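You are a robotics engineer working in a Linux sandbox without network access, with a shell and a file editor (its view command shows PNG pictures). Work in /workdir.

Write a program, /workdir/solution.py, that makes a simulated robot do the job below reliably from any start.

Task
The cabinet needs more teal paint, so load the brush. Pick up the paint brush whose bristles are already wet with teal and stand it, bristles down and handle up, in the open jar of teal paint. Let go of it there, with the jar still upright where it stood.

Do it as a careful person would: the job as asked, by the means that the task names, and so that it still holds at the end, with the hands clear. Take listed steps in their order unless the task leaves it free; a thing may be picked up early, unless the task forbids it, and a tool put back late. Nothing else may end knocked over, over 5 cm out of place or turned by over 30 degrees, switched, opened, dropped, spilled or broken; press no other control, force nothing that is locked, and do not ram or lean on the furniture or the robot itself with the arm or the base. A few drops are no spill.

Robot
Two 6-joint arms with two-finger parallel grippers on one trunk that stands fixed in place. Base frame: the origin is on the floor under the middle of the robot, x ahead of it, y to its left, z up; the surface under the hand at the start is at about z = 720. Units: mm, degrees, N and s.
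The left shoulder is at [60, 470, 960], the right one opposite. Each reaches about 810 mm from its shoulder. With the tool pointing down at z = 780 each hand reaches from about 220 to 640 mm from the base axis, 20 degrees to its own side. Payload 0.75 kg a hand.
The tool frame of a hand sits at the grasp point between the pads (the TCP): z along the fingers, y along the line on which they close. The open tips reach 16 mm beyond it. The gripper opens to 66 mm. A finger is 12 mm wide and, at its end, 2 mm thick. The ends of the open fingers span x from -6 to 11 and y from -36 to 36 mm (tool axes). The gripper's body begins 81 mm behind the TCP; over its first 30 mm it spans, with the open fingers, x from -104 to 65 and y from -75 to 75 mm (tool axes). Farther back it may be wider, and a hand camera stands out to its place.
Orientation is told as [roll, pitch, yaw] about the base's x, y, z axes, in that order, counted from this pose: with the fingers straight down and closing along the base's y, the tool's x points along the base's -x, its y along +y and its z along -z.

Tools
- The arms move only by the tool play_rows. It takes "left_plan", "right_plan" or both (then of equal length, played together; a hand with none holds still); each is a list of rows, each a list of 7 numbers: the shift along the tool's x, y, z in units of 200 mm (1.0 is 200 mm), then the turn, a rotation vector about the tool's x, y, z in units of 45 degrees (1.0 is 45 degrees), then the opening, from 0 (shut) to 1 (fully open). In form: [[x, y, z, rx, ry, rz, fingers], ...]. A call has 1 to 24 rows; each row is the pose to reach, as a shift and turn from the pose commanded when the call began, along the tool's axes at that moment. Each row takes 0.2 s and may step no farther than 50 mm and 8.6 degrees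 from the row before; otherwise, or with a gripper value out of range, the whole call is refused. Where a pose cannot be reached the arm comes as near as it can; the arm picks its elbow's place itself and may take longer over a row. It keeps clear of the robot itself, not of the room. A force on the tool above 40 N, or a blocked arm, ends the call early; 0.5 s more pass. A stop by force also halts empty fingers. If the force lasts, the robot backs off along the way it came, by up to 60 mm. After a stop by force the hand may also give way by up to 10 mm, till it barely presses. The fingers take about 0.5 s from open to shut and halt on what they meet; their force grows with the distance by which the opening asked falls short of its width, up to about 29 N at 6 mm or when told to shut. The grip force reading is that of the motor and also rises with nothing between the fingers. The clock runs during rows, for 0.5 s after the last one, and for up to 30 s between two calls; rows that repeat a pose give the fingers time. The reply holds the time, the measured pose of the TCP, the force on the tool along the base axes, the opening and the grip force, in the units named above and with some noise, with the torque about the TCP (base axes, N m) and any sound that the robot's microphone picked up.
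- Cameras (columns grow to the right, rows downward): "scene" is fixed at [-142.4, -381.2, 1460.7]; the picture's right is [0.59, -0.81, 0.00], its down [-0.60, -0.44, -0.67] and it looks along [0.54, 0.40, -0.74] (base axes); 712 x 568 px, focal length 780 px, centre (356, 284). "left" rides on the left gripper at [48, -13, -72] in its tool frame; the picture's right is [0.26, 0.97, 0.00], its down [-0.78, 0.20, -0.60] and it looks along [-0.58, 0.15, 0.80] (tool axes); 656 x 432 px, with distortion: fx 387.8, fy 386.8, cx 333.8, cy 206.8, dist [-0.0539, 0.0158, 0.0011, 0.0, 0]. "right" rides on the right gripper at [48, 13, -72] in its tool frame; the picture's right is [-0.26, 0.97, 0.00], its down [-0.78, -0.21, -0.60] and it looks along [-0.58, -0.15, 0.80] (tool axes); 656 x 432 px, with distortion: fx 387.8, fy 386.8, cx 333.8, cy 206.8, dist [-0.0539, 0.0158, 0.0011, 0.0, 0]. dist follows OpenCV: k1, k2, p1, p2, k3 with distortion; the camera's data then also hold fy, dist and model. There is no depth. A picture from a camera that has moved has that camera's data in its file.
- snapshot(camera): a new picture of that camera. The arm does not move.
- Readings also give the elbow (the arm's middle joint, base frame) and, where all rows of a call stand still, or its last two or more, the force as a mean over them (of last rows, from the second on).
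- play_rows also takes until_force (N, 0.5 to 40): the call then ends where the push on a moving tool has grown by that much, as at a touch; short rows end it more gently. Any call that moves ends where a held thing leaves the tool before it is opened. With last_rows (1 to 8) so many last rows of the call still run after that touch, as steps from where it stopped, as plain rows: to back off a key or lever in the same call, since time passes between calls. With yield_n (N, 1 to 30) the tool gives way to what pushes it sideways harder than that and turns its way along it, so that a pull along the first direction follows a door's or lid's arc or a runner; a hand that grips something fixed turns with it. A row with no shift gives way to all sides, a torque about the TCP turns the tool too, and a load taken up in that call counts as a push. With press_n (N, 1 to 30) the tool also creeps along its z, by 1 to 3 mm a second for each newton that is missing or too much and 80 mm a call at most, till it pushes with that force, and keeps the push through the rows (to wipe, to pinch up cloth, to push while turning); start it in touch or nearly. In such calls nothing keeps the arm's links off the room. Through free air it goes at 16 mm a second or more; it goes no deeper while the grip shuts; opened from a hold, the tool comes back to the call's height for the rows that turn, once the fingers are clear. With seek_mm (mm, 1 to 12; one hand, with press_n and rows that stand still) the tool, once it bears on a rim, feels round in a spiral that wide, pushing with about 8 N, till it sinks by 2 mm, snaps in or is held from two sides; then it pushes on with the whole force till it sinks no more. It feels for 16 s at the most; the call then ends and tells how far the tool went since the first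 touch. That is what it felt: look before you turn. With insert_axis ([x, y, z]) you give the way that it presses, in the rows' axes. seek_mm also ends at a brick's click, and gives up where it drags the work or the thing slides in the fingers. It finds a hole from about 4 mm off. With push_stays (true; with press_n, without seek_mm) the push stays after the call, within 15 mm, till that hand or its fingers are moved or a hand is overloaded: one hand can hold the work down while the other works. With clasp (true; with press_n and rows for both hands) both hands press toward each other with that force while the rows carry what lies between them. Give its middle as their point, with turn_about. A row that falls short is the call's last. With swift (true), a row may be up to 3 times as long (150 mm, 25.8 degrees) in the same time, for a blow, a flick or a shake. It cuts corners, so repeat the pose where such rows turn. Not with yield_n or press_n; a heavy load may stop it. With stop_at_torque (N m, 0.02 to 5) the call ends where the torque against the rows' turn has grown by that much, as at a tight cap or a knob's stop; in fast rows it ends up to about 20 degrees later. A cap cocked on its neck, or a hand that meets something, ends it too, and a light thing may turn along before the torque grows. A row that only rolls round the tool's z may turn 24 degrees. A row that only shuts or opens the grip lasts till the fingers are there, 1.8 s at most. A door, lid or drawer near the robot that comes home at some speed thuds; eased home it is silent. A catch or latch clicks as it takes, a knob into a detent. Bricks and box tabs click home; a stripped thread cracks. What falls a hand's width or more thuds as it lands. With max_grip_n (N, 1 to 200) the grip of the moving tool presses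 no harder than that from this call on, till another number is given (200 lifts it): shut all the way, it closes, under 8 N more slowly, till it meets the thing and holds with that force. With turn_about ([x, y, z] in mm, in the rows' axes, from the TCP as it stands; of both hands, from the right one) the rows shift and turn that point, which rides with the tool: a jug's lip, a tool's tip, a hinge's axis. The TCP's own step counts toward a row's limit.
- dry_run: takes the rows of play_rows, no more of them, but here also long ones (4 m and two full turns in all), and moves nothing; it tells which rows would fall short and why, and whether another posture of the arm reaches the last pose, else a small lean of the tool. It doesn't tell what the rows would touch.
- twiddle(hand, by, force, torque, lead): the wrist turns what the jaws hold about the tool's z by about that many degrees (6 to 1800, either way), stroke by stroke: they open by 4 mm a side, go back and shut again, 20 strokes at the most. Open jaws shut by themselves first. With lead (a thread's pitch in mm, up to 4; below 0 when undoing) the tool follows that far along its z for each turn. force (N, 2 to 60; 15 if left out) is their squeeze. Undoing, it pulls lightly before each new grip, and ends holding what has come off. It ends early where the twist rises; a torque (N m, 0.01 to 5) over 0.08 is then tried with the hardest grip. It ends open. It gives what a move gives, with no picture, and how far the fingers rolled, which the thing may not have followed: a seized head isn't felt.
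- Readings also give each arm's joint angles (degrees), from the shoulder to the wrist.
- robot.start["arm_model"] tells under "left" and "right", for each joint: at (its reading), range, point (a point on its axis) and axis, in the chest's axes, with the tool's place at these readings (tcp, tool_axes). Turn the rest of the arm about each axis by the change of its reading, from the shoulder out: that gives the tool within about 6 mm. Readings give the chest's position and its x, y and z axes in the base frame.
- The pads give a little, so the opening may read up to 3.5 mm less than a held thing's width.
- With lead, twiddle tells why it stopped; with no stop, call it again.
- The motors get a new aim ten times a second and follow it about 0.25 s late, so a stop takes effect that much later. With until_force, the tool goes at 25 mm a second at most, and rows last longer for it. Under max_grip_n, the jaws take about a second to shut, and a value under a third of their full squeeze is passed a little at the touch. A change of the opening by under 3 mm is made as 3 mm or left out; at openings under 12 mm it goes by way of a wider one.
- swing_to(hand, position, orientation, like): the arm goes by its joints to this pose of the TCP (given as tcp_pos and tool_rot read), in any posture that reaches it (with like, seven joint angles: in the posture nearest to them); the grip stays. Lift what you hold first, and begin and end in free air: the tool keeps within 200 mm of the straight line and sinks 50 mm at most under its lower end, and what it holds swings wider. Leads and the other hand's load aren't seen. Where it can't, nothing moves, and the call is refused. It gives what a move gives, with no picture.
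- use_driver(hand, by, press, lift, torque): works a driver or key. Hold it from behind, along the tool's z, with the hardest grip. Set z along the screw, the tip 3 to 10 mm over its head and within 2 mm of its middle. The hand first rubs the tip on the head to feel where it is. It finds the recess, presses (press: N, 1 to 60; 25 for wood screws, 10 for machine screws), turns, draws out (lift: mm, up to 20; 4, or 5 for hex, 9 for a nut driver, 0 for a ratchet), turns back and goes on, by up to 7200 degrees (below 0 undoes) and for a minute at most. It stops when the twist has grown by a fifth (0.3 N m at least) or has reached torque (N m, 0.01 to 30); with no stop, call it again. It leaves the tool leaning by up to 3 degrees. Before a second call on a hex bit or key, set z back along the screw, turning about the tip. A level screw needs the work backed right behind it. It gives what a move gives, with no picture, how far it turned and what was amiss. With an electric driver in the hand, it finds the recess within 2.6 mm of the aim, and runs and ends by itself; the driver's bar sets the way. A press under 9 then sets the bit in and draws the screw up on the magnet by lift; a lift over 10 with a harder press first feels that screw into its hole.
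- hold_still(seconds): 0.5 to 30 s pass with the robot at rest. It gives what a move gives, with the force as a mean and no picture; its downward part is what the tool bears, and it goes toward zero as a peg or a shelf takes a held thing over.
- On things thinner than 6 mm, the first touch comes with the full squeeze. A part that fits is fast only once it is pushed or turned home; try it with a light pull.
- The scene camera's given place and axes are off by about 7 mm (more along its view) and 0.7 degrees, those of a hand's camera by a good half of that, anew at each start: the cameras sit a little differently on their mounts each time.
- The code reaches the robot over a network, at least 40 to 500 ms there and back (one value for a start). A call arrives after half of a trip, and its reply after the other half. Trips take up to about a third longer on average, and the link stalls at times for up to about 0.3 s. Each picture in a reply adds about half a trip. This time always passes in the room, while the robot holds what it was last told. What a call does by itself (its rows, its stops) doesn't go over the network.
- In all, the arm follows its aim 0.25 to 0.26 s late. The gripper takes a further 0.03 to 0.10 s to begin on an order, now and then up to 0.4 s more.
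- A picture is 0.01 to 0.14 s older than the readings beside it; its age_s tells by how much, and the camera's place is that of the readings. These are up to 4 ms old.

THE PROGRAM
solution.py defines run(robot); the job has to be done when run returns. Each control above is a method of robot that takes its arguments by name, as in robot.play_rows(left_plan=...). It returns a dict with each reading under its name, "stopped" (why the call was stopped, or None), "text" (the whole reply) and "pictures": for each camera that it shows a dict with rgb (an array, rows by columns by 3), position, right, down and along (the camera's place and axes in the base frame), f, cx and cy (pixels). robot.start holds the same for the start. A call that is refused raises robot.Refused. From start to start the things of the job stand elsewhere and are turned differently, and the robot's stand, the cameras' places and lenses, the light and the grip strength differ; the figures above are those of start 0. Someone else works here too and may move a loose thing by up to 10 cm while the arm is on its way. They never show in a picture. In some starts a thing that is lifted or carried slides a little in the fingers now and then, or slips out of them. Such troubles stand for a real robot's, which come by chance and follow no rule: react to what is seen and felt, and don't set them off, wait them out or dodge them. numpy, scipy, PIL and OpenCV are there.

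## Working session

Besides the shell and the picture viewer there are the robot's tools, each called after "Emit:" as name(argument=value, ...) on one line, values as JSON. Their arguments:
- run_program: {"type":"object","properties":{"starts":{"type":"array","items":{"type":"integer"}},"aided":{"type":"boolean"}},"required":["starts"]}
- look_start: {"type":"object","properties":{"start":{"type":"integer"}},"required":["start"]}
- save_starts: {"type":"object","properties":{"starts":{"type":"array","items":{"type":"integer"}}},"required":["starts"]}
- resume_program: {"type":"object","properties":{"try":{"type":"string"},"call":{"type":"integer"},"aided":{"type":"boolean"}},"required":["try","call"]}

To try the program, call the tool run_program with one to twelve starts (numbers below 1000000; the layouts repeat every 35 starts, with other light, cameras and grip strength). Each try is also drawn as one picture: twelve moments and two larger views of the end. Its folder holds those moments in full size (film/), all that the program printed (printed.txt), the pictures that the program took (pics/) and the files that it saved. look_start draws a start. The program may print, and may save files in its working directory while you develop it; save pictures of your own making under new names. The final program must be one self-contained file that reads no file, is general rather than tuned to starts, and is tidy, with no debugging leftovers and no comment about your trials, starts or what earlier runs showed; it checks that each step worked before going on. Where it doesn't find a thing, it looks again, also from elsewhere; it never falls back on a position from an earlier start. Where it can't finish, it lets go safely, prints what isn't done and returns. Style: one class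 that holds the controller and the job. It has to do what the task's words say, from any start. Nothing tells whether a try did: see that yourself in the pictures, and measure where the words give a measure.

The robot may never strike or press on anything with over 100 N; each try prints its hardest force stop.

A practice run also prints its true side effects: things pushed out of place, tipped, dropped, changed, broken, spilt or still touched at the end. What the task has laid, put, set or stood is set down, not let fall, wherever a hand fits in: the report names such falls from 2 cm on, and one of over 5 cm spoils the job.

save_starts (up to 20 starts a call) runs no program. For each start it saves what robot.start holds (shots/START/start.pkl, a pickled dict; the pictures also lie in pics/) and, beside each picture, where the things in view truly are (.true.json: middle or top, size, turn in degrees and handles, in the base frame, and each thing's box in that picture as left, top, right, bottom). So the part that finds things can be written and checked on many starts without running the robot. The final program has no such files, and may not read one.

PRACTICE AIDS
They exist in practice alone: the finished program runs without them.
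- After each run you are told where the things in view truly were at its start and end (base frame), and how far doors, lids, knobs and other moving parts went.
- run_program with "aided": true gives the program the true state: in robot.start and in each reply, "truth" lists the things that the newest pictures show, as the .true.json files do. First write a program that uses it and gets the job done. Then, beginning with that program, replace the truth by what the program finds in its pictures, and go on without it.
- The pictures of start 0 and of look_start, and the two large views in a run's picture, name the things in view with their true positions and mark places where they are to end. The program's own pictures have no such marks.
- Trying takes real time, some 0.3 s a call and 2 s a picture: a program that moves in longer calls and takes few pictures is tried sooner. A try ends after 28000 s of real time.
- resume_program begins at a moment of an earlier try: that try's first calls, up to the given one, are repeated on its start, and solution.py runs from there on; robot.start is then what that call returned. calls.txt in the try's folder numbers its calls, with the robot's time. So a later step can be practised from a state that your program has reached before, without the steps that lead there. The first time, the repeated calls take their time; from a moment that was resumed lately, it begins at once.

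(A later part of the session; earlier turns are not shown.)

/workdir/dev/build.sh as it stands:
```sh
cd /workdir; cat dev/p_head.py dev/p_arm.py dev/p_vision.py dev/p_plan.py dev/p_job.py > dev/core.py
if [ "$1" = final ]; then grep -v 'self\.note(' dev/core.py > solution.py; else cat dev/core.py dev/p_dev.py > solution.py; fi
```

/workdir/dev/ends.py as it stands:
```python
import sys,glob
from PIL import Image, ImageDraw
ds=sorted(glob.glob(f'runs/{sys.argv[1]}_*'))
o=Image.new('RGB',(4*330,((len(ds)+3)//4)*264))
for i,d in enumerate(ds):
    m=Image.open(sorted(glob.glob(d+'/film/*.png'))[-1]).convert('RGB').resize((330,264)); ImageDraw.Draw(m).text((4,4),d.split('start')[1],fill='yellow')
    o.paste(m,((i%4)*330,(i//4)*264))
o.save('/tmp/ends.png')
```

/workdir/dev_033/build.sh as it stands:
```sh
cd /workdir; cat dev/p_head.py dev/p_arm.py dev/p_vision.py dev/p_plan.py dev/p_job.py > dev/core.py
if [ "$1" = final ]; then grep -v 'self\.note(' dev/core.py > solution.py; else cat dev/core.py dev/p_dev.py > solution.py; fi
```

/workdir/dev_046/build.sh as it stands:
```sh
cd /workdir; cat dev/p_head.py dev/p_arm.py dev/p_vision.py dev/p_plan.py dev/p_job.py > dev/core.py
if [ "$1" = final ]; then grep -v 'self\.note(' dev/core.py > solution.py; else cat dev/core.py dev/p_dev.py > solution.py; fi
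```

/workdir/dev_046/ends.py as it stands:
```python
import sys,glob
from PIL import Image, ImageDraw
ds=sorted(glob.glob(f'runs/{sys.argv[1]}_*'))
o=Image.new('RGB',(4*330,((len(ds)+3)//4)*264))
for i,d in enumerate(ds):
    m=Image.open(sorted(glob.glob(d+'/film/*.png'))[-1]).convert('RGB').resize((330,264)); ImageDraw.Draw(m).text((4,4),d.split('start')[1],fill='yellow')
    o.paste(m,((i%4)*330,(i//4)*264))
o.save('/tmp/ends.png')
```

```bash
cd /workdir; for s in 9451 9452 9456 9459 9462 9471; do echo == $s; grep -E "PLAN|GRASP|Setback|SHUT|Sliding" runs/057_start$s/log.txt | cut -c1-170; grep -E "TRUE" runs/057_start$s/log.txt | uniq | head -3 | cut -c1-120; grep -A16 "Sliding" runs/057_start$s/log.txt | grep -E " mv " | tail -3 | cut -c1-150; done; grep -B8 -A3 "not under" runs/057_start9459/log.txt | cut -c1-150
```

```text
== 9451
0.0 PLAN left station 73 tilt 0 roll 0 side 0 to [340. 250. 748.] jar [398.6 -81.5 720. ] neck [333.1  73.5 727. ] yaw -57
Sliding the brush to where it can be taken.
17.4 GRASP neck [340.4  78.8 728.1] yaw -52.9
35.5 PLAN left station 137 tilt 20 roll 0 side 0 to [333. 187. 985.] jar [398.6 -81.5 720. ] neck [333.1 193.5 727. ] yaw -92
45.8 GRASP neck [327.2 183.4 729.1] yaw -92.4
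56.9 SHUT opening 16.2 want 15.2 grip 28.9 tcp [329.2 177.2 735.4] F [2.5, -4.9, 3.0]
    TRUE  [324.0, 95.0, 727.0] yaw 123.0 tilt 0 z [719.0, 734.0] jar [394.0, -77.0, 764.0]
    TRUE  [332.0, 213.0, 727.0] yaw 84.0 tilt 0 z [719.0, 734.0] jar [394.0, -77.0, 764.0]
    TRUE  [336.0, 220.0, 978.0] yaw 86.0 tilt 0 z [971.0, 986.0] jar [394.0, -77.0, 764.0]
  23.0 mv l n1 to [310. 127. 753.] err [-1.7  0.1 -1.6] 0.5d F [-8.8, 9.4, 5.6] op 30.1  
  23.9 mv l n1 to [310. 127. 748.] err [ 0.5 -0.9  2.3] 0.2d F [-4.4, 4.9, 11.6] op 30.6  
  24.8 mv l n1 to [310. 127. 748.] err [ 1.  -1.3  2.8] 0.4d F [-2.0, 3.4, 14.2] op 30.6  
== 9452
0.0 PLAN left station 73 tilt 0 roll 0 side 0 to [389. 186. 748.] jar [388.6 -58.6 720. ] neck [331.1 146.9 727. ] yaw -38
Sliding the brush to where it can be taken.
15.1 GRASP neck [324.  147.4 725.4] yaw -36.4
28.9 PLAN left station 136 tilt 15 roll 0 side 0 to [428. 150. 985.] jar [388.6 -58.6 720. ] neck [431.1 146.9 727. ] yaw -38
38.0 GRASP neck [415.8 138.8 733.2] yaw -41.7
47.3 SHUT opening 15.8 want 15.3 grip 33.2 tcp [421.  133.3 737.3] F [-14.0, 13.6, 3.7]
    TRUE  [306.0, 146.0, 727.0] yaw 142.0 tilt 0 z [719.0, 734.0] jar [374.0, -73.0, 764.0]
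    TRUE  [397.0, 144.0, 727.0] yaw 136.0 tilt 0 z [719.0, 734.0] jar [374.0, -73.0, 764.0]
    TRUE  [405.0, 160.0, 975.0] yaw 140.0 tilt 1 z [966.0, 983.0] jar [374.0, -73.0, 764.0]
  19.2 mv l n1 to [281. 185. 749.] err [-0.8 -0.1  0.7] 0.4d F [2.4, -0.8, 5.9] op 30.0  
  20.0 mv l n1 to [281. 185. 746.] err [ 0.1 -0.7  2.8] 0.4d F [-1.8, 1.4, 13.6] op 30.5  
  20.8 mv l n1 to [281. 185. 746.] err [ 0.4 -1.   2.9] 0.3d F [-9.8, 10.2, 16.7] op 30.7  
== 9456
0.0 PLAN left station 73 tilt 0 roll 0 side 0 to [429. 219. 748.] jar [231.7 -81.1 720. ] neck [279.2 247.5 727. ] yaw 155
Sliding the brush to where it can be taken.
21.7 GRASP neck [284.7 214.9 720.5] yaw 157.1
36.5 PLAN left station 135 tilt 10 roll 0 side 0 to [375. 250. 985.] jar [231.7 -81.1 720. ] neck [379.2 247.5 727. ] yaw 155
45.9 GRASP neck [375.2 239.7 726.1] yaw 165.4
55.1 SHUT opening 16.3 want 15.3 grip 32.6 tcp [369.9 241.4 736.1] F [-1.6, 0.5, 6.6]
    TRUE  [306.0, 210.0, 727.0] yaw -24.0 tilt 0 z [719.0, 734.0] jar [250.0, -113.0, 764.0]
    TRUE  [396.0, 229.0, 727.0] yaw -16.0 tilt 0 z [719.0, 734.0] jar [250.0, -113.0, 764.0]
    TRUE  [403.0, 236.0, 980.0] yaw -26.0 tilt 3 z [967.0, 992.0] jar [250.0, -113.0, 764.0]
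  27.0 mv l n1 to [335. 188. 746.] err [ 1.8 -1.2  2.6] 0.6d F [5.2, -2.9, 19.1] op 29.9  
  28.0 mv l n0 to [335. 188. 741.] err [ 1.2 -1.3  7.7] 0.5d F [-6.6, 9.2, 5.1] op 30.1  
  30.7 mv l n10 to [429. 219. 749.] err [ 1.7 -4.9 -0.4] 0.3d F [-13.4, 7.0, 10.5] op 29.8  
== 9459
0.0 PLAN left station 73 tilt 0 roll 0 side 0 to [399. 189. 748.] jar [ 369.3 -116.1  720. ] neck [301.5 246.2 727. ] yaw 83
Sliding the brush to where it can be taken.
Setback: the brush is not under the hand.
27.2 PLAN left station 137 tilt 20 roll 0 side 0 to [356. 269. 985.] jar [ 369.3 -115.7  720. ] neck [357.  262.6 727. ] yaw 96
39.6 GRASP neck [357.1 255.1 730. ] yaw 94.8
53.0 SHUT opening 15.2 want 15.2 grip 29.7 tcp [356.6 261.6 736.6] F [-3.3, 1.9, 2.9]
    TRUE  [306.0, 227.0, 727.0] yaw -96.0 tilt 0 z [719.0, 734.0] jar [370.0, -106.0, 764.0]
    TRUE  [365.0, 241.0, 727.0] yaw -84.0 tilt 0 z [719.0, 734.0] jar [370.0, -106.0, 764.0]
    TRUE  [360.0, 244.0, 983.0] yaw -83.0 tilt 2 z [971.0, 994.0] jar [370.0, -106.0, 764.0]
  18.4 mv l n2 to [307. 200. 780.] err [1.4 0.6 0.6] 0.4d F [3.1, -3.0, 5.2] op 66.0  
  21.2 mv l n7 to [309. 201. 945.] err [-1.5 -1.4  0.3] 0.6d F [-1.5, 0.7, -9.2] op 66.0  
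  27.2 mv l n12 to [ 310.  423. 1080.] err [-3.5 -0.5  2.5] 1.0d F [0.0, -1.9, -9.5] op 66.0  
== 9462
0.0 PLAN left station 73 tilt 0 roll 0 side 0 to [399. 159. 748.] jar [275.1 -69.1 720. ] neck [294.7 162.3 727. ] yaw -90
Sliding the brush to where it can be taken.
16.8 GRASP neck [286.7 162.6 727.3] yaw -89.5
32.9 PLAN left station 137 tilt 20 roll 0 side 0 to [386. 106. 985.] jar [275.1 -69.1 720. ] neck [394.7 102.3 727. ] yaw -90
45.5 GRASP neck [382.4 107.3 729.8] yaw -97.0
56.8 SHUT opening 15.6 want 15.2 grip 30.8 tcp [382.9  99.7 734.8] F [2.7, -3.6, 4.6]
    TRUE  [288.0, 182.0, 727.0] yaw 89.0 tilt 0 z [719.0, 734.0] jar [258.0, -71.0, 764.0]
    TRUE  [385.0, 124.0, 727.0] yaw 82.0 tilt 0 z [719.0, 734.0] jar [258.0, -71.0, 764.0]
    TRUE  [387.0, 133.0, 977.0] yaw 90.0 tilt 1 z [970.0, 985.0] jar [258.0, -71.0, 764.0]
  22.4 mv l n1 to [291. 220. 754.] err [ 0.3 -0.7  0.9] 0.4d F [-3.7, 3.7, 5.1] op 30.0  
  23.3 mv l n1 to [291. 220. 752.] err [-1.4  0.5 -1.1] 0.4d F [-6.0, 4.7, 4.9] op 30.0  
  24.2 mv l n1 to [291. 220. 748.] err [-0.4 -0.1  1.2] 0.2d F [-6.5, 6.6, 11.1] op 30.0  
== 9471
0.0 PLAN left station 73 tilt 0 roll 0 side 0 to [441. 253. 748.] jar [291.1 -61.5 720. ] neck [303.3 295.9 727. ] yaw 127
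Sliding the brush to where it can be taken.
16.7 GRASP neck [304.6 289.9 724.2] yaw 127.3
34.0 PLAN left station 131 tilt 15 roll -0 side 1 to [403. 297. 985.] jar [291.1 -61.5 720. ] neck [403.3 295.9 727. ] yaw 127
43.7 GRASP neck [408.3 284.  723.8] yaw 128.1
52.2 SHUT opening 15.6 want 15.3 grip 23.8 tcp [408.3 284.6 738.8] F [-9.9, 4.1, 3.6]
Setback: the brush slipped out of the fingers.
65.2 PLAN left station 138 tilt 25 roll 0 side 0 to [363. 423. 985.] jar [291.3 -62.3 720. ] neck [368.  417.2 727. ] yaw 131
77.8 GRASP neck [366.2 413.2 724. ] yaw 131.7
86.5 SHUT opening 15.9 want 15.2 grip 24.0 tcp [363.5 421.3 737. ] F [-4.6, 0.3, 4.5]
    TRUE  [315.0, 271.0, 727.0] yaw -53.0 tilt 0 z [719.0, 734.0] jar [287.0, -63.0, 764.0]
    TRUE  [418.0, 270.0, 727.0] yaw -52.0 tilt 0 z [719.0, 734.0] jar [287.0, -63.0, 764.0]
    TRUE  [378.0, 400.0, 727.0] yaw -49.0 tilt 180 z [719.0, 734.0] tip along 403.7 across -372.4 jar [287.0, -63.0, 764
  21.2 mv l n1 to [343. 247. 749.] err [0.9 0.2 1.6] 0.2d F [-11.8, 7.7, 9.4] op 29.9  
  22.1 mv l n1 to [343. 247. 747.] err [ 2.1 -1.4  2.6] 0.6d F [-3.4, 5.5, 13.4] op 29.9  
  22.9 mv l n1 to [343. 247. 747.] err [ 2.2 -1.4  2.8] 0.7d F [-0.6, 1.8, 13.0] op 29.9  
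Sliding the brush to where it can be taken.
  16.5 mv l n16 to [315. 201. 823.] err [ 0.4  1.1 -1.5] 0.2d F [-1.1, -0.6, 4.8] op 66.0  
    TRUE  [306.0, 227.0, 727.0] yaw -96.0 tilt 0 z [719.0, 734.0] jar [370.0, -106.0, 764.0]
    brush left#3 0.99 
    brushfit left#3 76.00 [310.1 257.3 729.1]
  18.4 mv l n2 to [307. 200. 780.] err [1.4 0.6 0.6] 0.4d F [3.1, -3.0, 5.2] op 66.0  
    TRUE  [365.0, 241.0, 727.0] yaw -84.0 tilt 0 z [719.0, 734.0] jar [370.0, -106.0, 764.0]
    brush left#4 0.00 [331.1 251.3 737.1]
Setback: the brush is not under the hand.
  21.2 mv l n7 to [309. 201. 945.] err [-1.5 -1.4  0.3] 0.6d F [-1.5, 0.7, -9.2] op 66.0  
  27.2 mv l n12 to [ 310.  423. 1080.] err [-3.5 -0.5  2.5] 1.0d F [0.0, -1.9, -9.5] op 66.0  
    TRUE  [365.0, 241.0, 727.0] yaw -84.0 tilt 0 z [719.0, 734.0] jar [370.0, -106.0, 764.0]
```

```bash
cd /workdir; sh dev/build.sh final; cp solution.py final_d.py; md5sum solution.py; wc -l solution.py; python3 -c "import ast;ast.parse(open('solution.py').read())"; grep -nE "note|truth|open\(|pickle|_forced" solution.py; awk 'length>120' solution.py | wc -l; python3 -m pyflakes solution.py 2>&1 | head
```

```text
5dce803a8bd8b4f0f24ab7d2660719fb  solution.py
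1450 solution.py
0
python3.13: No module named pyflakes
```

Emit:
run_program(starts=[10010,10046,10082,10118,10154,10190,10226,10262,10298,10334,10370,10406])

```text
start 10010: the program ran to its end; ended at 108 s after 67 calls; force stops 0; side effects: none; picture: runs/058_start10010/film.png
truly, at the start (base frame, mm): wet paint brush middle [369.0, -6.0, 727.0], turned 30.0 degrees; teal paint jar middle [306.0, -229.0, 764.0], turned 160.0 degrees; used stir stick middle [440.0, 193.0, 722.0], turned -85.0 degrees; sanding block middle [550.0, 223.0, 735.0], turned -75.0 degrees; teal paint jar lid middle [475.0, -312.0, 727.0], turned -90.0 degrees; narrow paint brush middle [642.0, -5.0, 725.0], turned -94.0 degrees; black rag middle [470.0, -457.0, 734.0], its own corners [[495.0, -451.0, 721.0], [501.0, -396.0, 721.0], [393.0, -424.0, 721.0], [474.0, -555.0, 721.0]], 42% lying open
truly, at the end (base frame, mm): wet paint brush middle [279.0, -201.0, 822.0], turned -48.0 degrees; teal paint jar middle [306.0, -229.0, 764.0], turned 161.0 degrees; black rag middle [470.0, -457.0, 734.0], its own corners [[495.0, -451.0, 721.0], [501.0, -396.0, 721.0], [393.0, -424.0, 721.0], [474.0, -555.0, 721.0]], 42% lying open; teal paint jar lid middle [475.0, -312.0, 727.0], turned -90.0 degrees; coral paint jar middle [459.0, -639.0, 754.0], turned -50.0 degrees; pink rag middle [555.0, -498.0, 734.0], its own corners [[552.0, -524.0, 721.0], [498.0, -535.0, 721.0], [516.0, -424.0, 721.0], [654.0, -493.0, 721.0]], 42% lying open; used stir stick middle [440.0, 193.0, 722.0], turned -85.0 degrees
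Done: the brush stands in the jar.

start 10046: the program ran to its end; ended at 110 s after 76 calls; force stops 0; side effects: none; picture: runs/058_start10046/film.png
truly, at the start (base frame, mm): wet paint brush middle [324.0, 95.0, 727.0], turned 123.0 degrees; teal paint jar middle [394.0, -77.0, 764.0], turned 88.0 degrees; teal paint jar lid middle [475.0, -197.0, 727.0], turned -90.0 degrees; used stir stick middle [440.0, 308.0, 722.0], turned -85.0 degrees; black rag middle [470.0, -357.0, 734.0], its own corners [[495.0, -351.0, 721.0], [501.0, -296.0, 721.0], [393.0, -324.0, 721.0], [474.0, -455.0, 721.0]], 42% lying open; sanding block middle [550.0, 338.0, 735.0], turned -75.0 degrees; narrow paint brush middle [642.0, 110.0, 725.0], turned -94.0 degrees
truly, at the end (base frame, mm): wet paint brush middle [394.0, -117.0, 821.0], turned 89.0 degrees; teal paint jar middle [394.0, -79.0, 764.0], turned 89.0 degrees; coral paint jar middle [459.0, -539.0, 754.0], turned -50.0 degrees; black rag middle [470.0, -357.0, 734.0], its own corners [[495.0, -351.0, 721.0], [501.0, -296.0, 721.0], [393.0, -324.0, 721.0], [474.0, -455.0, 721.0]], 42% lying open; used stir stick middle [440.0, 308.0, 722.0], turned -85.0 degrees; pink rag middle [556.0, -398.0, 734.0], its own corners [[552.0, -423.0, 721.0], [498.0, -435.0, 721.0], [516.0, -324.0, 721.0], [654.0, -393.0, 721.0]], 42% lying open; water mister trigger middle [690.0, 469.0, 900.0], turned to -0.0 degrees (shut 0.0, open 20.0); sanding block middle [550.0, 338.0, 735.0], turned -75.0 degrees; teal paint jar lid middle [475.0, -197.0, 727.0], turned -90.0 degrees
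truly, parts that move: water mister trigger turns from 0 (shut) to 20 (open) degrees: -0 at the start, -0 to -0 on the way, -0 at the end; mirror door turns from 0 (shut) to 120 (open) degrees: 0 at the start, 0 to 0 on the way, 0 at the end; brass drop pull turns from 0 (shut) to 150 (open) degrees: -0 at the start, -0 to -0 on the way, -0 at the end
Setback: the brush has been moved under the hand.
Done: the brush stands in the jar.

start 10082: the program ran to its end; ended at 106 s after 74 calls; force stops 0; side effects: none; picture: runs/058_start10082/film.png
truly, at the start (base frame, mm): wet paint brush middle [306.0, 146.0, 727.0], turned 142.0 degrees; teal paint jar middle [374.0, -73.0, 764.0], turned 87.0 degrees; teal paint jar lid middle [475.0, -205.0, 727.0], turned -90.0 degrees; used stir stick middle [440.0, 300.0, 722.0], turned -85.0 degrees; sanding block middle [550.0, 330.0, 735.0], turned -75.0 degrees; water mister trigger middle [690.0, 369.0, 900.0], turned to -0.0 degrees (shut 0.0, open 20.0); narrow paint brush middle [642.0, 102.0, 725.0], turned -94.0 degrees; water mister middle [690.0, 400.0, 832.0], turned 90.0 degrees; black rag middle [470.0, -457.0, 734.0], its own corners [[495.0, -451.0, 721.0], [501.0, -396.0, 721.0], [393.0, -424.0, 721.0], [474.0, -555.0, 721.0]], 42% lying open
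truly, at the end (base frame, mm): wet paint brush middle [402.0, -81.0, 838.0], turned 164.0 degrees; teal paint jar middle [374.0, -73.0, 764.0], turned 87.0 degrees; black rag middle [470.0, -457.0, 734.0], its own corners [[495.0, -451.0, 721.0], [501.0, -396.0, 721.0], [393.0, -424.0, 721.0], [474.0, -555.0, 721.0]], 42% lying open; used stir stick middle [440.0, 300.0, 722.0], turned -85.0 degrees; coral paint jar middle [459.0, -639.0, 754.0], turned -50.0 degrees; pink rag middle [556.0, -498.0, 734.0], its own corners [[552.0, -523.0, 721.0], [498.0, -535.0, 721.0], [516.0, -424.0, 721.0], [654.0, -493.0, 721.0]], 42% lying open; sanding block middle [550.0, 330.0, 735.0], turned -75.0 degrees; teal paint jar lid middle [475.0, -205.0, 727.0], turned -90.0 degrees
truly, parts that move: water mister trigger turns from 0 (shut) to 20 (open) degrees: -0 at the start, -0 to -0 on the way, -0 at the end; mirror door turns from 0 (shut) to 120 (open) degrees: 0 at the start, 0 to 0 on the way, 0 at the end
Setback: the brush is not under the hand.
Done: the brush stands in the jar.

start 10118: the program ran to its end; ended at 132 s after 86 calls; force stops 0; side effects: none; picture: runs/058_start10118/film.png
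truly, at the start (base frame, mm): wet paint brush middle [405.0, 143.0, 727.0], turned -50.0 degrees; teal paint jar middle [271.0, -41.0, 764.0], turned -125.0 degrees; teal paint jar lid middle [481.0, -125.0, 727.0], turned -90.0 degrees; used stir stick middle [446.0, 380.0, 722.0], turned -85.0 degrees
truly, at the end (base frame, mm): wet paint brush middle [252.0, -68.0, 839.0], turned 73.0 degrees; teal paint jar middle [271.0, -43.0, 764.0], turned -125.0 degrees; used stir stick middle [446.0, 380.0, 722.0], turned -85.0 degrees; black rag middle [520.0, -407.0, 734.0], its own corners [[545.0, -401.0, 721.0], [551.0, -346.0, 721.0], [443.0, -374.0, 721.0], [524.0, -505.0, 721.0]], 42% lying open; coral paint jar middle [509.0, -589.0, 754.0], turned -50.0 degrees; sanding block middle [556.0, 410.0, 735.0], turned -75.0 degrees
truly, parts that move: water mister trigger turns from 0 (shut) to 20 (open) degrees: -0 at the start, -0 to -0 on the way, -0 at the end; mirror door turns from 0 (shut) to 120 (open) degrees: 0 at the start, 0 to 0 on the way, 0 at the end
Setback: the brush slipped out of the fingers.
Done: the brush stands in the jar.

start 10154: the program ran to its end; ended at 135 s after 83 calls; force stops 0; side effects: none; picture: runs/058_start10154/film.png
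truly, at the start (base frame, mm): wet paint brush middle [365.0, 156.0, 727.0], turned -57.0 degrees; teal paint jar middle [392.0, -134.0, 764.0], turned -9.0 degrees; used stir stick middle [503.0, 430.0, 722.0], turned -85.0 degrees; teal paint jar lid middle [538.0, -75.0, 727.0], turned -90.0 degrees; narrow paint brush middle [705.0, 232.0, 725.0], turned -94.0 degrees; sanding block middle [613.0, 460.0, 735.0], turned -75.0 degrees
truly, at the end (base frame, mm): wet paint brush middle [416.0, -147.0, 838.0], turned 146.0 degrees; teal paint jar middle [392.0, -134.0, 764.0], turned -9.0 degrees; used stir stick middle [503.0, 430.0, 722.0], turned -85.0 degrees
Setback: the brush slipped out of the fingers.
Done: the brush stands in the jar.

start 10190: the program ran to its end; ended at 84 s after 57 calls; force stops 0; side effects: none; picture: runs/058_start10190/film.png
truly, at the start (base frame, mm): wet paint brush middle [322.0, 49.0, 727.0], turned 91.0 degrees; teal paint jar middle [440.0, -98.0, 764.0], turned -86.0 degrees; teal paint jar lid middle [564.0, -75.0, 727.0], turned -90.0 degrees
truly, at the end (base frame, mm): wet paint brush middle [471.0, -121.0, 823.0], turned 144.0 degrees; teal paint jar middle [440.0, -98.0, 764.0], turned -86.0 degrees; used stir stick middle [529.0, 430.0, 722.0], turned -85.0 degrees
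Done: the brush stands in the jar.

start 10226: the program ran to its end; ended at 112 s after 60 calls; force stops 0; side effects: none; picture: runs/058_start10226/film.png
truly, at the start (base frame, mm): wet paint brush middle [306.0, 210.0, 727.0], turned -24.0 degrees; teal paint jar middle [250.0, -113.0, 764.0], turned 8.0 degrees; teal paint jar lid middle [476.0, -175.0, 727.0], turned -90.0 degrees; used stir stick middle [441.0, 330.0, 722.0], turned -85.0 degrees; sanding block middle [551.0, 360.0, 735.0], turned -75.0 degrees; narrow paint brush middle [643.0, 132.0, 725.0], turned -94.0 degrees; water mister trigger middle [740.0, 369.0, 900.0], turned to -0.0 degrees (shut 0.0, open 20.0)
truly, at the end (base frame, mm): wet paint brush middle [257.0, -149.0, 817.0], turned 100.0 degrees; teal paint jar middle [250.0, -114.0, 764.0], turned 8.0 degrees; used stir stick middle [441.0, 330.0, 722.0], turned -85.0 degrees; black rag middle [520.0, -457.0, 734.0], its own corners [[545.0, -451.0, 721.0], [551.0, -396.0, 721.0], [443.0, -424.0, 721.0], [524.0, -555.0, 721.0]], 42% lying open; coral paint jar middle [509.0, -639.0, 754.0], turned -50.0 degrees
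truly, parts that move: water mister trigger turns from 0 (shut) to 20 (open) degrees: -0 at the start, -0 to -0 on the way, -0 at the end
Done: the brush stands in the jar.

start 10262: the program ran to its end; ended at 108 s after 83 calls; force stops 0; side effects: none; picture: runs/058_start10262/film.png
truly, at the start (base frame, mm): wet paint brush middle [323.0, 68.0, 727.0], turned -170.0 degrees; teal paint jar middle [410.0, -93.0, 764.0], turned 5.0 degrees; teal paint jar lid middle [575.0, -114.0, 727.0], turned -90.0 degrees; black rag middle [570.0, -307.0, 734.0], its own corners [[595.0, -301.0, 721.0], [601.0, -246.0, 721.0], [493.0, -274.0, 721.0], [574.0, -405.0, 721.0]], 42% lying open; pink rag middle [655.0, -348.0, 734.0], its own corners [[652.0, -374.0, 721.0], [598.0, -385.0, 721.0], [616.0, -274.0, 721.0], [754.0, -343.0, 721.0]], 42% lying open; coral paint jar middle [559.0, -489.0, 754.0], turned -50.0 degrees
truly, at the end (base frame, mm): wet paint brush middle [436.0, -107.0, 838.0], turned 152.0 degrees; teal paint jar middle [410.0, -93.0, 764.0], turned 5.0 degrees; coral paint jar middle [559.0, -489.0, 754.0], turned -50.0 degrees; used stir stick middle [540.0, 391.0, 722.0], turned -85.0 degrees
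Setback: the brush slipped out of the fingers.
Done: the brush stands in the jar.

start 10298: the program ran to its end; ended at 97 s after 65 calls; force stops 0; side effects: none; picture: runs/058_start10298/film.png
truly, at the start (base frame, mm): wet paint brush middle [396.0, 117.0, 727.0], turned 50.0 degrees; teal paint jar middle [345.0, -63.0, 764.0], turned 66.0 degrees; teal paint jar lid middle [475.0, -66.0, 727.0], turned -90.0 degrees; black rag middle [470.0, -407.0, 734.0], its own corners [[495.0, -401.0, 721.0], [501.0, -346.0, 721.0], [393.0, -374.0, 721.0], [474.0, -505.0, 721.0]], 42% lying open
truly, at the end (base frame, mm): wet paint brush middle [332.0, -89.0, 839.0], turned 26.0 degrees; teal paint jar middle [345.0, -63.0, 764.0], turned 66.0 degrees; black rag middle [470.0, -407.0, 734.0], its own corners [[495.0, -401.0, 721.0], [501.0, -346.0, 721.0], [393.0, -374.0, 721.0], [474.0, -505.0, 721.0]], 42% lying open; used stir stick middle [440.0, 439.0, 722.0], turned -85.0 degrees; coral paint jar middle [459.0, -589.0, 754.0], turned -50.0 degrees; pink rag middle [555.0, -448.0, 734.0], its own corners [[552.0, -474.0, 721.0], [498.0, -485.0, 721.0], [516.0, -374.0, 721.0], [654.0, -443.0, 721.0]], 42% lying open; sanding block middle [550.0, 469.0, 735.0], turned -75.0 degrees
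truly, parts that move: water mister trigger turns from 0 (shut) to 20 (open) degrees: -0 at the start, -0 to -0 on the way, -0 at the end
Done: the brush stands in the jar.

start 10334: the program ran to its end; ended at 392 s after 237 calls; force stops 2, the hardest at 52 N; side effects: none; picture: runs/058_start10334/film.png
truly, at the start (base frame, mm): wet paint brush middle [306.0, 227.0, 727.0], turned -96.0 degrees; teal paint jar middle [370.0, -106.0, 764.0], turned -3.0 degrees; teal paint jar lid middle [525.0, -165.0, 727.0], turned -90.0 degrees; used stir stick middle [490.0, 340.0, 722.0], turned -85.0 degrees; sanding block middle [600.0, 370.0, 735.0], turned -75.0 degrees
truly, at the end (base frame, mm): wet paint brush middle [395.0, -121.0, 838.0], turned 150.0 degrees; teal paint jar middle [370.0, -106.0, 764.0], turned -3.0 degrees; black rag middle [520.0, -407.0, 734.0], its own corners [[545.0, -401.0, 721.0], [551.0, -346.0, 721.0], [443.0, -374.0, 721.0], [524.0, -505.0, 721.0]], 42% lying open; used stir stick middle [490.0, 340.0, 722.0], turned -85.0 degrees; coral paint jar middle [509.0, -589.0, 754.0], turned -50.0 degrees
truly, parts that move: mirror door turns from 0 (shut) to 120 (open) degrees: 0 at the start, 0 to 0 on the way, 0 at the end
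Setback: the brush slipped out of the fingers.
Setback: the fingers did not close on the brush's handle.
Setback: the brush has swung in the fingers.
Setback: the hand cannot bring the brush into the jar with this grip.
Setback: the fingers did not close on the brush's handle.
Setback: the brush slipped out of the fingers.
Setback: the brush slipped out of the fingers.
Done: the brush stands in the jar.

start 10370: the program ran to its end; ended at 101 s after 64 calls; force stops 0; side effects: none; picture: runs/058_start10370/film.png
truly, at the start (base frame, mm): wet paint brush middle [301.0, 206.0, 727.0], turned -64.0 degrees; teal paint jar middle [250.0, -83.0, 764.0], turned -79.0 degrees; teal paint jar lid middle [389.0, -75.0, 727.0], turned -90.0 degrees; black rag middle [520.0, -357.0, 734.0], its own corners [[545.0, -351.0, 721.0], [551.0, -296.0, 721.0], [443.0, -324.0, 721.0], [524.0, -455.0, 721.0]], 42% lying open
truly, at the end (base frame, mm): wet paint brush middle [237.0, -120.0, 822.0], turned 71.0 degrees; teal paint jar middle [250.0, -83.0, 764.0], turned -79.0 degrees; used stir stick middle [354.0, 430.0, 722.0], turned -85.0 degrees; coral paint jar middle [509.0, -539.0, 754.0], turned -50.0 degrees; black rag middle [520.0, -357.0, 734.0], its own corners [[545.0, -351.0, 721.0], [551.0, -296.0, 721.0], [443.0, -324.0, 721.0], [524.0, -455.0, 721.0]], 42% lying open
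truly, parts that move: mirror door turns from 0 (shut) to 120 (open) degrees: 0 at the start, 0 to 0 on the way, 0 at the end
Done: the brush stands in the jar.

start 10406: the program ran to its end; ended at 136 s after 76 calls; force stops 0; side effects: none; picture: runs/058_start10406/film.png
truly, at the start (base frame, mm): wet paint brush middle [426.0, -104.0, 727.0], turned -165.0 degrees; teal paint jar middle [358.0, -286.0, 764.0], turned 23.0 degrees; water mister trigger middle [740.0, 369.0, 900.0], turned to -0.0 degrees (shut 0.0, open 20.0); used stir stick middle [490.0, 221.0, 722.0], turned -85.0 degrees; black rag middle [520.0, -457.0, 734.0], its own corners [[545.0, -451.0, 721.0], [551.0, -396.0, 721.0], [443.0, -424.0, 721.0], [524.0, -555.0, 721.0]], 42% lying open; water mister middle [740.0, 400.0, 832.0], turned 90.0 degrees; teal paint jar lid middle [525.0, -284.0, 727.0], turned -90.0 degrees; sanding block middle [600.0, 251.0, 735.0], turned -75.0 degrees
truly, at the end (base frame, mm): wet paint brush middle [342.0, -258.0, 837.0], turned -61.0 degrees; teal paint jar middle [358.0, -286.0, 764.0], turned 23.0 degrees; black rag middle [520.0, -457.0, 734.0], its own corners [[545.0, -451.0, 721.0], [551.0, -396.0, 721.0], [443.0, -424.0, 721.0], [524.0, -555.0, 721.0]], 42% lying open; teal paint jar lid middle [525.0, -284.0, 727.0], turned -90.0 degrees; coral paint jar middle [509.0, -639.0, 754.0], turned -50.0 degrees
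truly, parts that move: water mister trigger turns from 0 (shut) to 20 (open) degrees: -0 at the start, -0 to -0 on the way, -0 at the end; mirror door turns from 0 (shut) to 120 (open) degrees: 0 at the start, 0 to 0 on the way, 0 at the end
Setback: the brush is not under the hand.
Done: the brush stands in the jar.
```

```bash
cd /workdir; python3 dev/ends.py 058; cat runs/058_start10334/calls.txt | cut -c1-200 | grep -n -i -E "stop|force" | head -20
```

```text
(no output)
```

View /tmp/ends.png

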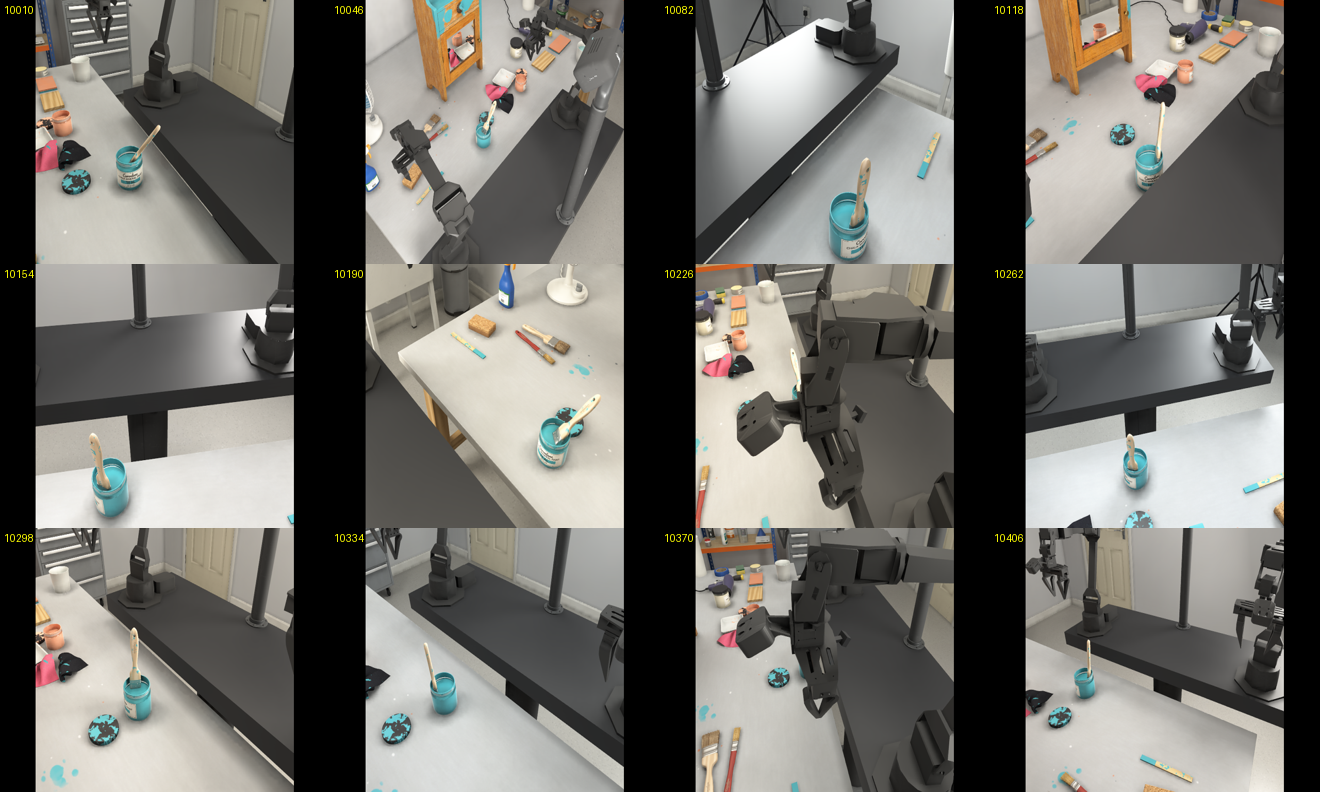

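View /workdir/runs/058_start10334/film.png

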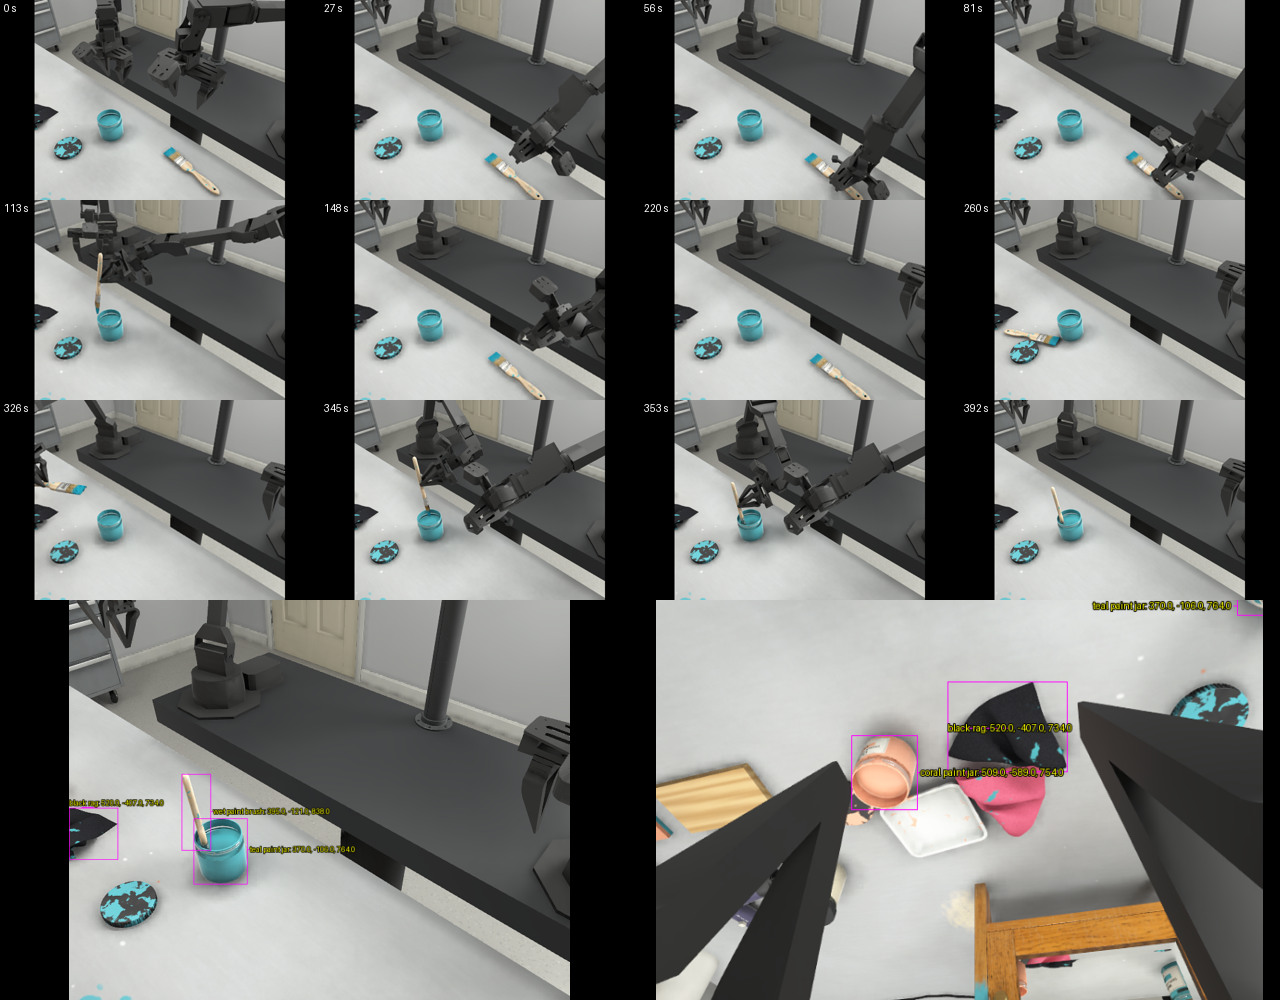

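```bash
cd /workdir; head -5 runs/058_start10334/calls.txt | cut -c1-250; sed -n 1,175p runs/058_start10334/calls.txt | cut -c1-130 | awk '{print}' | head -180; ls runs/058_start10334/pics | wc -l
```

```text
1 0.1 s snapshot
2 6.1 s play_rows
3 10.4 s play_rows
4 10.5 s snapshot
5 10.9 s snapshot
1 0.1 s snapshot
2 6.1 s play_rows
3 10.4 s play_rows
4 10.5 s snapshot
5 10.9 s snapshot
6 13.1 s play_rows
7 13.2 s snapshot
8 14.5 s play_rows
9 14.7 s snapshot
10 16.3 s play_rows
11 17.2 s play_rows
12 18.0 s play_rows
13 18.9 s play_rows
14 19.7 s play_rows
15 20.6 s play_rows
16 21.4 s play_rows
17 22.3 s play_rows
18 24.0 s play_rows
19 26.9 s play_rows
20 28.3 s play_rows
21 29.8 s play_rows
22 31.6 s play_rows
23 32.9 s play_rows
24 37.1 s play_rows
25 37.2 s snapshot
26 43.7 s play_rows
27 43.8 s snapshot
28 44.3 s snapshot
29 46.2 s play_rows
30 46.4 s snapshot
31 47.7 s play_rows
32 48.6 s play_rows
33 48.7 s snapshot
34 50.4 s play_rows
35 51.3 s play_rows
36 52.2 s play_rows
37 53.2 s play_rows
38 54.1 s play_rows
39 55.0 s play_rows
40 55.8 s play_rows
41 56.7 s play_rows
42 57.6 s play_rows
43 60.1 s play_rows
44 62.2 s play_rows
45 63.4 s play_rows
46 67.5 s play_rows
47 67.7 s snapshot
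48 74.7 s play_rows
49 74.8 s snapshot
50 75.3 s snapshot
51 79.1 s play_rows
52 79.2 s snapshot
53 80.8 s play_rows
54 81.7 s play_rows
55 82.5 s play_rows
56 82.7 s snapshot
57 84.4 s play_rows
58 85.2 s play_rows
59 86.1 s play_rows
60 87.0 s play_rows
61 87.8 s play_rows
62 88.7 s play_rows
63 89.5 s play_rows
64 91.2 s play_rows
65 94.9 s play_rows
66 95.0 s snapshot
67 95.4 s snapshot
68 100.8 s play_rows
69 102.1 s play_rows
70 106.8 s play_rows
71 106.9 s snapshot
72 112.9 s play_rows
73 116.6 s play_rows
74 116.7 s snapshot
75 117.3 s snapshot
76 119.5 s play_rows
77 120.4 s play_rows
78 121.7 s play_rows
79 124.9 s play_rows
80 125.1 s snapshot
81 125.5 s snapshot
82 132.1 s play_rows
83 133.3 s play_rows
84 137.0 s play_rows
85 137.8 s play_rows
86 138.7 s play_rows
87 139.6 s play_rows
88 140.4 s play_rows
89 142.5 s play_rows
90 144.0 s play_rows
91 146.2 s play_rows
92 148.1 s play_rows
93 149.4 s play_rows
94 150.7 s play_rows
95 155.4 s play_rows
96 155.6 s snapshot
97 162.6 s play_rows
98 162.7 s snapshot
99 163.2 s snapshot
100 165.9 s play_rows
101 166.1 s snapshot
102 167.5 s play_rows
103 167.6 s snapshot
104 168.9 s play_rows
105 169.7 s play_rows
106 170.6 s play_rows
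107 171.5 s play_rows
108 172.3 s play_rows
109 173.2 s play_rows
110 174.2 s play_rows
111 175.6 s play_rows
112 178.1 s play_rows
113 180.8 s play_rows
114 182.1 s play_rows
115 186.8 s play_rows
116 186.9 s snapshot
117 193.4 s play_rows
118 193.6 s snapshot
119 194.1 s snapshot
120 196.1 s play_rows
121 196.3 s snapshot
122 197.7 s play_rows
123 197.8 s snapshot
124 199.0 s play_rows
125 199.9 s play_rows
126 200.8 s play_rows
127 201.7 s play_rows
128 202.6 s play_rows
129 203.4 s play_rows
130 204.3 s play_rows
131 205.1 s play_rows
132 206.8 s play_rows
133 209.3 s play_rows
134 210.8 s play_rows
135 212.5 s play_rows
136 214.3 s play_rows
137 215.6 s play_rows
138 219.7 s play_rows
139 219.9 s snapshot
140 226.5 s play_rows
141 226.7 s snapshot
142 227.2 s snapshot
143 229.1 s play_rows
144 229.3 s snapshot
145 230.6 s play_rows
146 230.8 s snapshot
147 232.0 s play_rows
148 233.0 s play_rows
149 233.9 s play_rows
150 234.7 s play_rows
151 235.6 s play_rows
152 236.5 s play_rows
153 237.3 s play_rows
154 238.2 s play_rows
155 239.9 s play_rows
156 243.7 s play_rows
157 243.9 s snapshot
158 244.2 s snapshot
159 250.3 s play_rows
160 252.1 s play_rows
161 254.0 s play_rows
162 255.3 s play_rows
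163 260.2 s play_rows
164 260.4 s snapshot
165 267.0 s play_rows
166 267.1 s snapshot
167 273.0 s play_rows
168 273.9 s play_rows
169 277.5 s play_rows
170 277.6 s snapshot
171 281.1 s play_rows
172 285.9 s play_rows
173 286.0 s snapshot
174 290.5 s play_rows
175 296.0 s play_rows
138
```

```bash
cd /workdir; sh dev/build.sh
```

```text
(no output)
```

Emit:
run_program(starts=[10334], aided=true)

```text
start 10334: the program ran to its end; ended at 108 s after 80 calls; force stops 0; side effects: none; picture: runs/059_start10334/film.png
truly, at the start (base frame, mm): wet paint brush middle [306.0, 227.0, 727.0], turned -96.0 degrees; teal paint jar middle [370.0, -106.0, 764.0], turned -3.0 degrees; teal paint jar lid middle [525.0, -165.0, 727.0], turned -90.0 degrees; used stir stick middle [490.0, 340.0, 722.0], turned -85.0 degrees; sanding block middle [600.0, 370.0, 735.0], turned -75.0 degrees
truly, at the end (base frame, mm): wet paint brush middle [404.0, -131.0, 821.0], turned 148.0 degrees; teal paint jar middle [371.0, -111.0, 764.0], turned -1.0 degrees; black rag middle [520.0, -407.0, 734.0], its own corners [[545.0, -401.0, 721.0], [551.0, -346.0, 721.0], [443.0, -374.0, 721.0], [524.0, -505.0, 721.0]], 42% lying open; coral paint jar middle [509.0, -589.0, 754.0], turned -50.0 degrees
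truly, parts that move: mirror door turns from 0 (shut) to 120 (open) degrees: 0 at the start, 0 to 0 on the way, 0 at the end
Setback: the brush is not under the hand.
The brush does not lie where the grasp was planned.
Done: the brush stands in the jar.
```

```bash
cd /workdir; ls runs/058_start10334/pics | grep png | tr '\n' ' '; ls runs/058_start10334/film; cat runs/058_start10334/printed.txt
```

```text
000_left.png 000_right.png 000_scene.png 001_scene.png 005_left.png 006_scene.png 008_left.png 010_left.png 030_scene.png 033_left.png 034_scene.png 036_left.png 039_left.png 057_scene.png 060_left.png 061_scene.png 063_left.png 068_left.png 080_scene.png 081_left.png 087_right.png 091_right.png 092_scene.png 098_scene.png 099_left.png 117_scene.png 119_left.png 120_scene.png 122_left.png 124_left.png 139_scene.png 141_left.png 142_scene.png 144_left.png 146_left.png 164_scene.png 166_left.png 167_scene.png 169_left.png 171_left.png 183_scene.png 184_left.png 191_scene.png 193_left.png 198_right.png 201_left.png 205_right.png 207_scene.png 209_right.png 210_scene.png 212_right.png 214_right.png 227_scene.png 228_right.png 232_left.png 234_left.png 235_scene.png 237_left.png 238_scene.png 240_left.png 241_scene.png 243_left.png 244_scene.png 246_left.png 247_scene.png 258_left.png 259_scene.png 262_scene.png 265_left.png 00_0s.png
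01_27s.png
02_56s.png
03_81s.png
04_113s.png
05_148s.png
06_220s.png
07_260s.png
08_326s.png
09_345s.png
10_353s.png
11_392s.png
Setback: the brush slipped out of the fingers.
Setback: the fingers did not close on the brush's handle.
Setback: the brush has swung in the fingers.
Setback: the hand cannot bring the brush into the jar with this grip.
Setback: the fingers did not close on the brush's handle.
Setback: the brush slipped out of the fingers.
Setback: the brush slipped out of the fingers.
Done: the brush stands in the jar.
```

Emit:
resume_program(try="058_start10334", call=25, aided=true)

```text
start 10334: the program ran to its end; ended at 129 s after 70 calls; force stops 0; side effects: none; picture: runs/060_start10334/film.png
truly, at the start (base frame, mm): wet paint brush middle [306.0, 227.0, 727.0], turned -96.0 degrees; teal paint jar middle [370.0, -106.0, 764.0], turned -3.0 degrees; teal paint jar lid middle [525.0, -165.0, 727.0], turned -90.0 degrees; used stir stick middle [490.0, 340.0, 722.0], turned -85.0 degrees; sanding block middle [600.0, 370.0, 735.0], turned -75.0 degrees
truly, at the end (base frame, mm): wet paint brush middle [402.0, -128.0, 822.0], turned 146.0 degrees; teal paint jar middle [370.0, -106.0, 764.0], turned -3.0 degrees; black rag middle [520.0, -407.0, 734.0], its own corners [[545.0, -401.0, 721.0], [551.0, -346.0, 721.0], [443.0, -374.0, 721.0], [524.0, -505.0, 721.0]], 42% lying open; used stir stick middle [490.0, 340.0, 722.0], turned -85.0 degrees; coral paint jar middle [509.0, -589.0, 754.0], turned -50.0 degrees
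truly, parts that move: mirror door turns from 0 (shut) to 120 (open) degrees: 0 at the start, 0 to 0 on the way, 0 at the end
Done: the brush stands in the jar.
```

```bash
cd /workdir; python3 - <<'E'
import cv2,numpy as np
d='runs/058_start10334/pics/'
names=['010_left','030_scene','033_left','036_left','039_left','057_scene','068_left','081_left','099_left','117_scene','124_left','146_left']
ims=[]
for n in names:
    im=cv2.imread(d+n+'.png'); im=cv2.resize(im,(440,300)); cv2.putText(im,n,(5,20),0,0.7,(0,0,255),2); ims.append(im)
cv2.imwrite('/tmp/m.png',np.vstack([np.hstack(ims[k:k+3]) for k in range(0,12,3)]))
E
```

```text
(no output)
```

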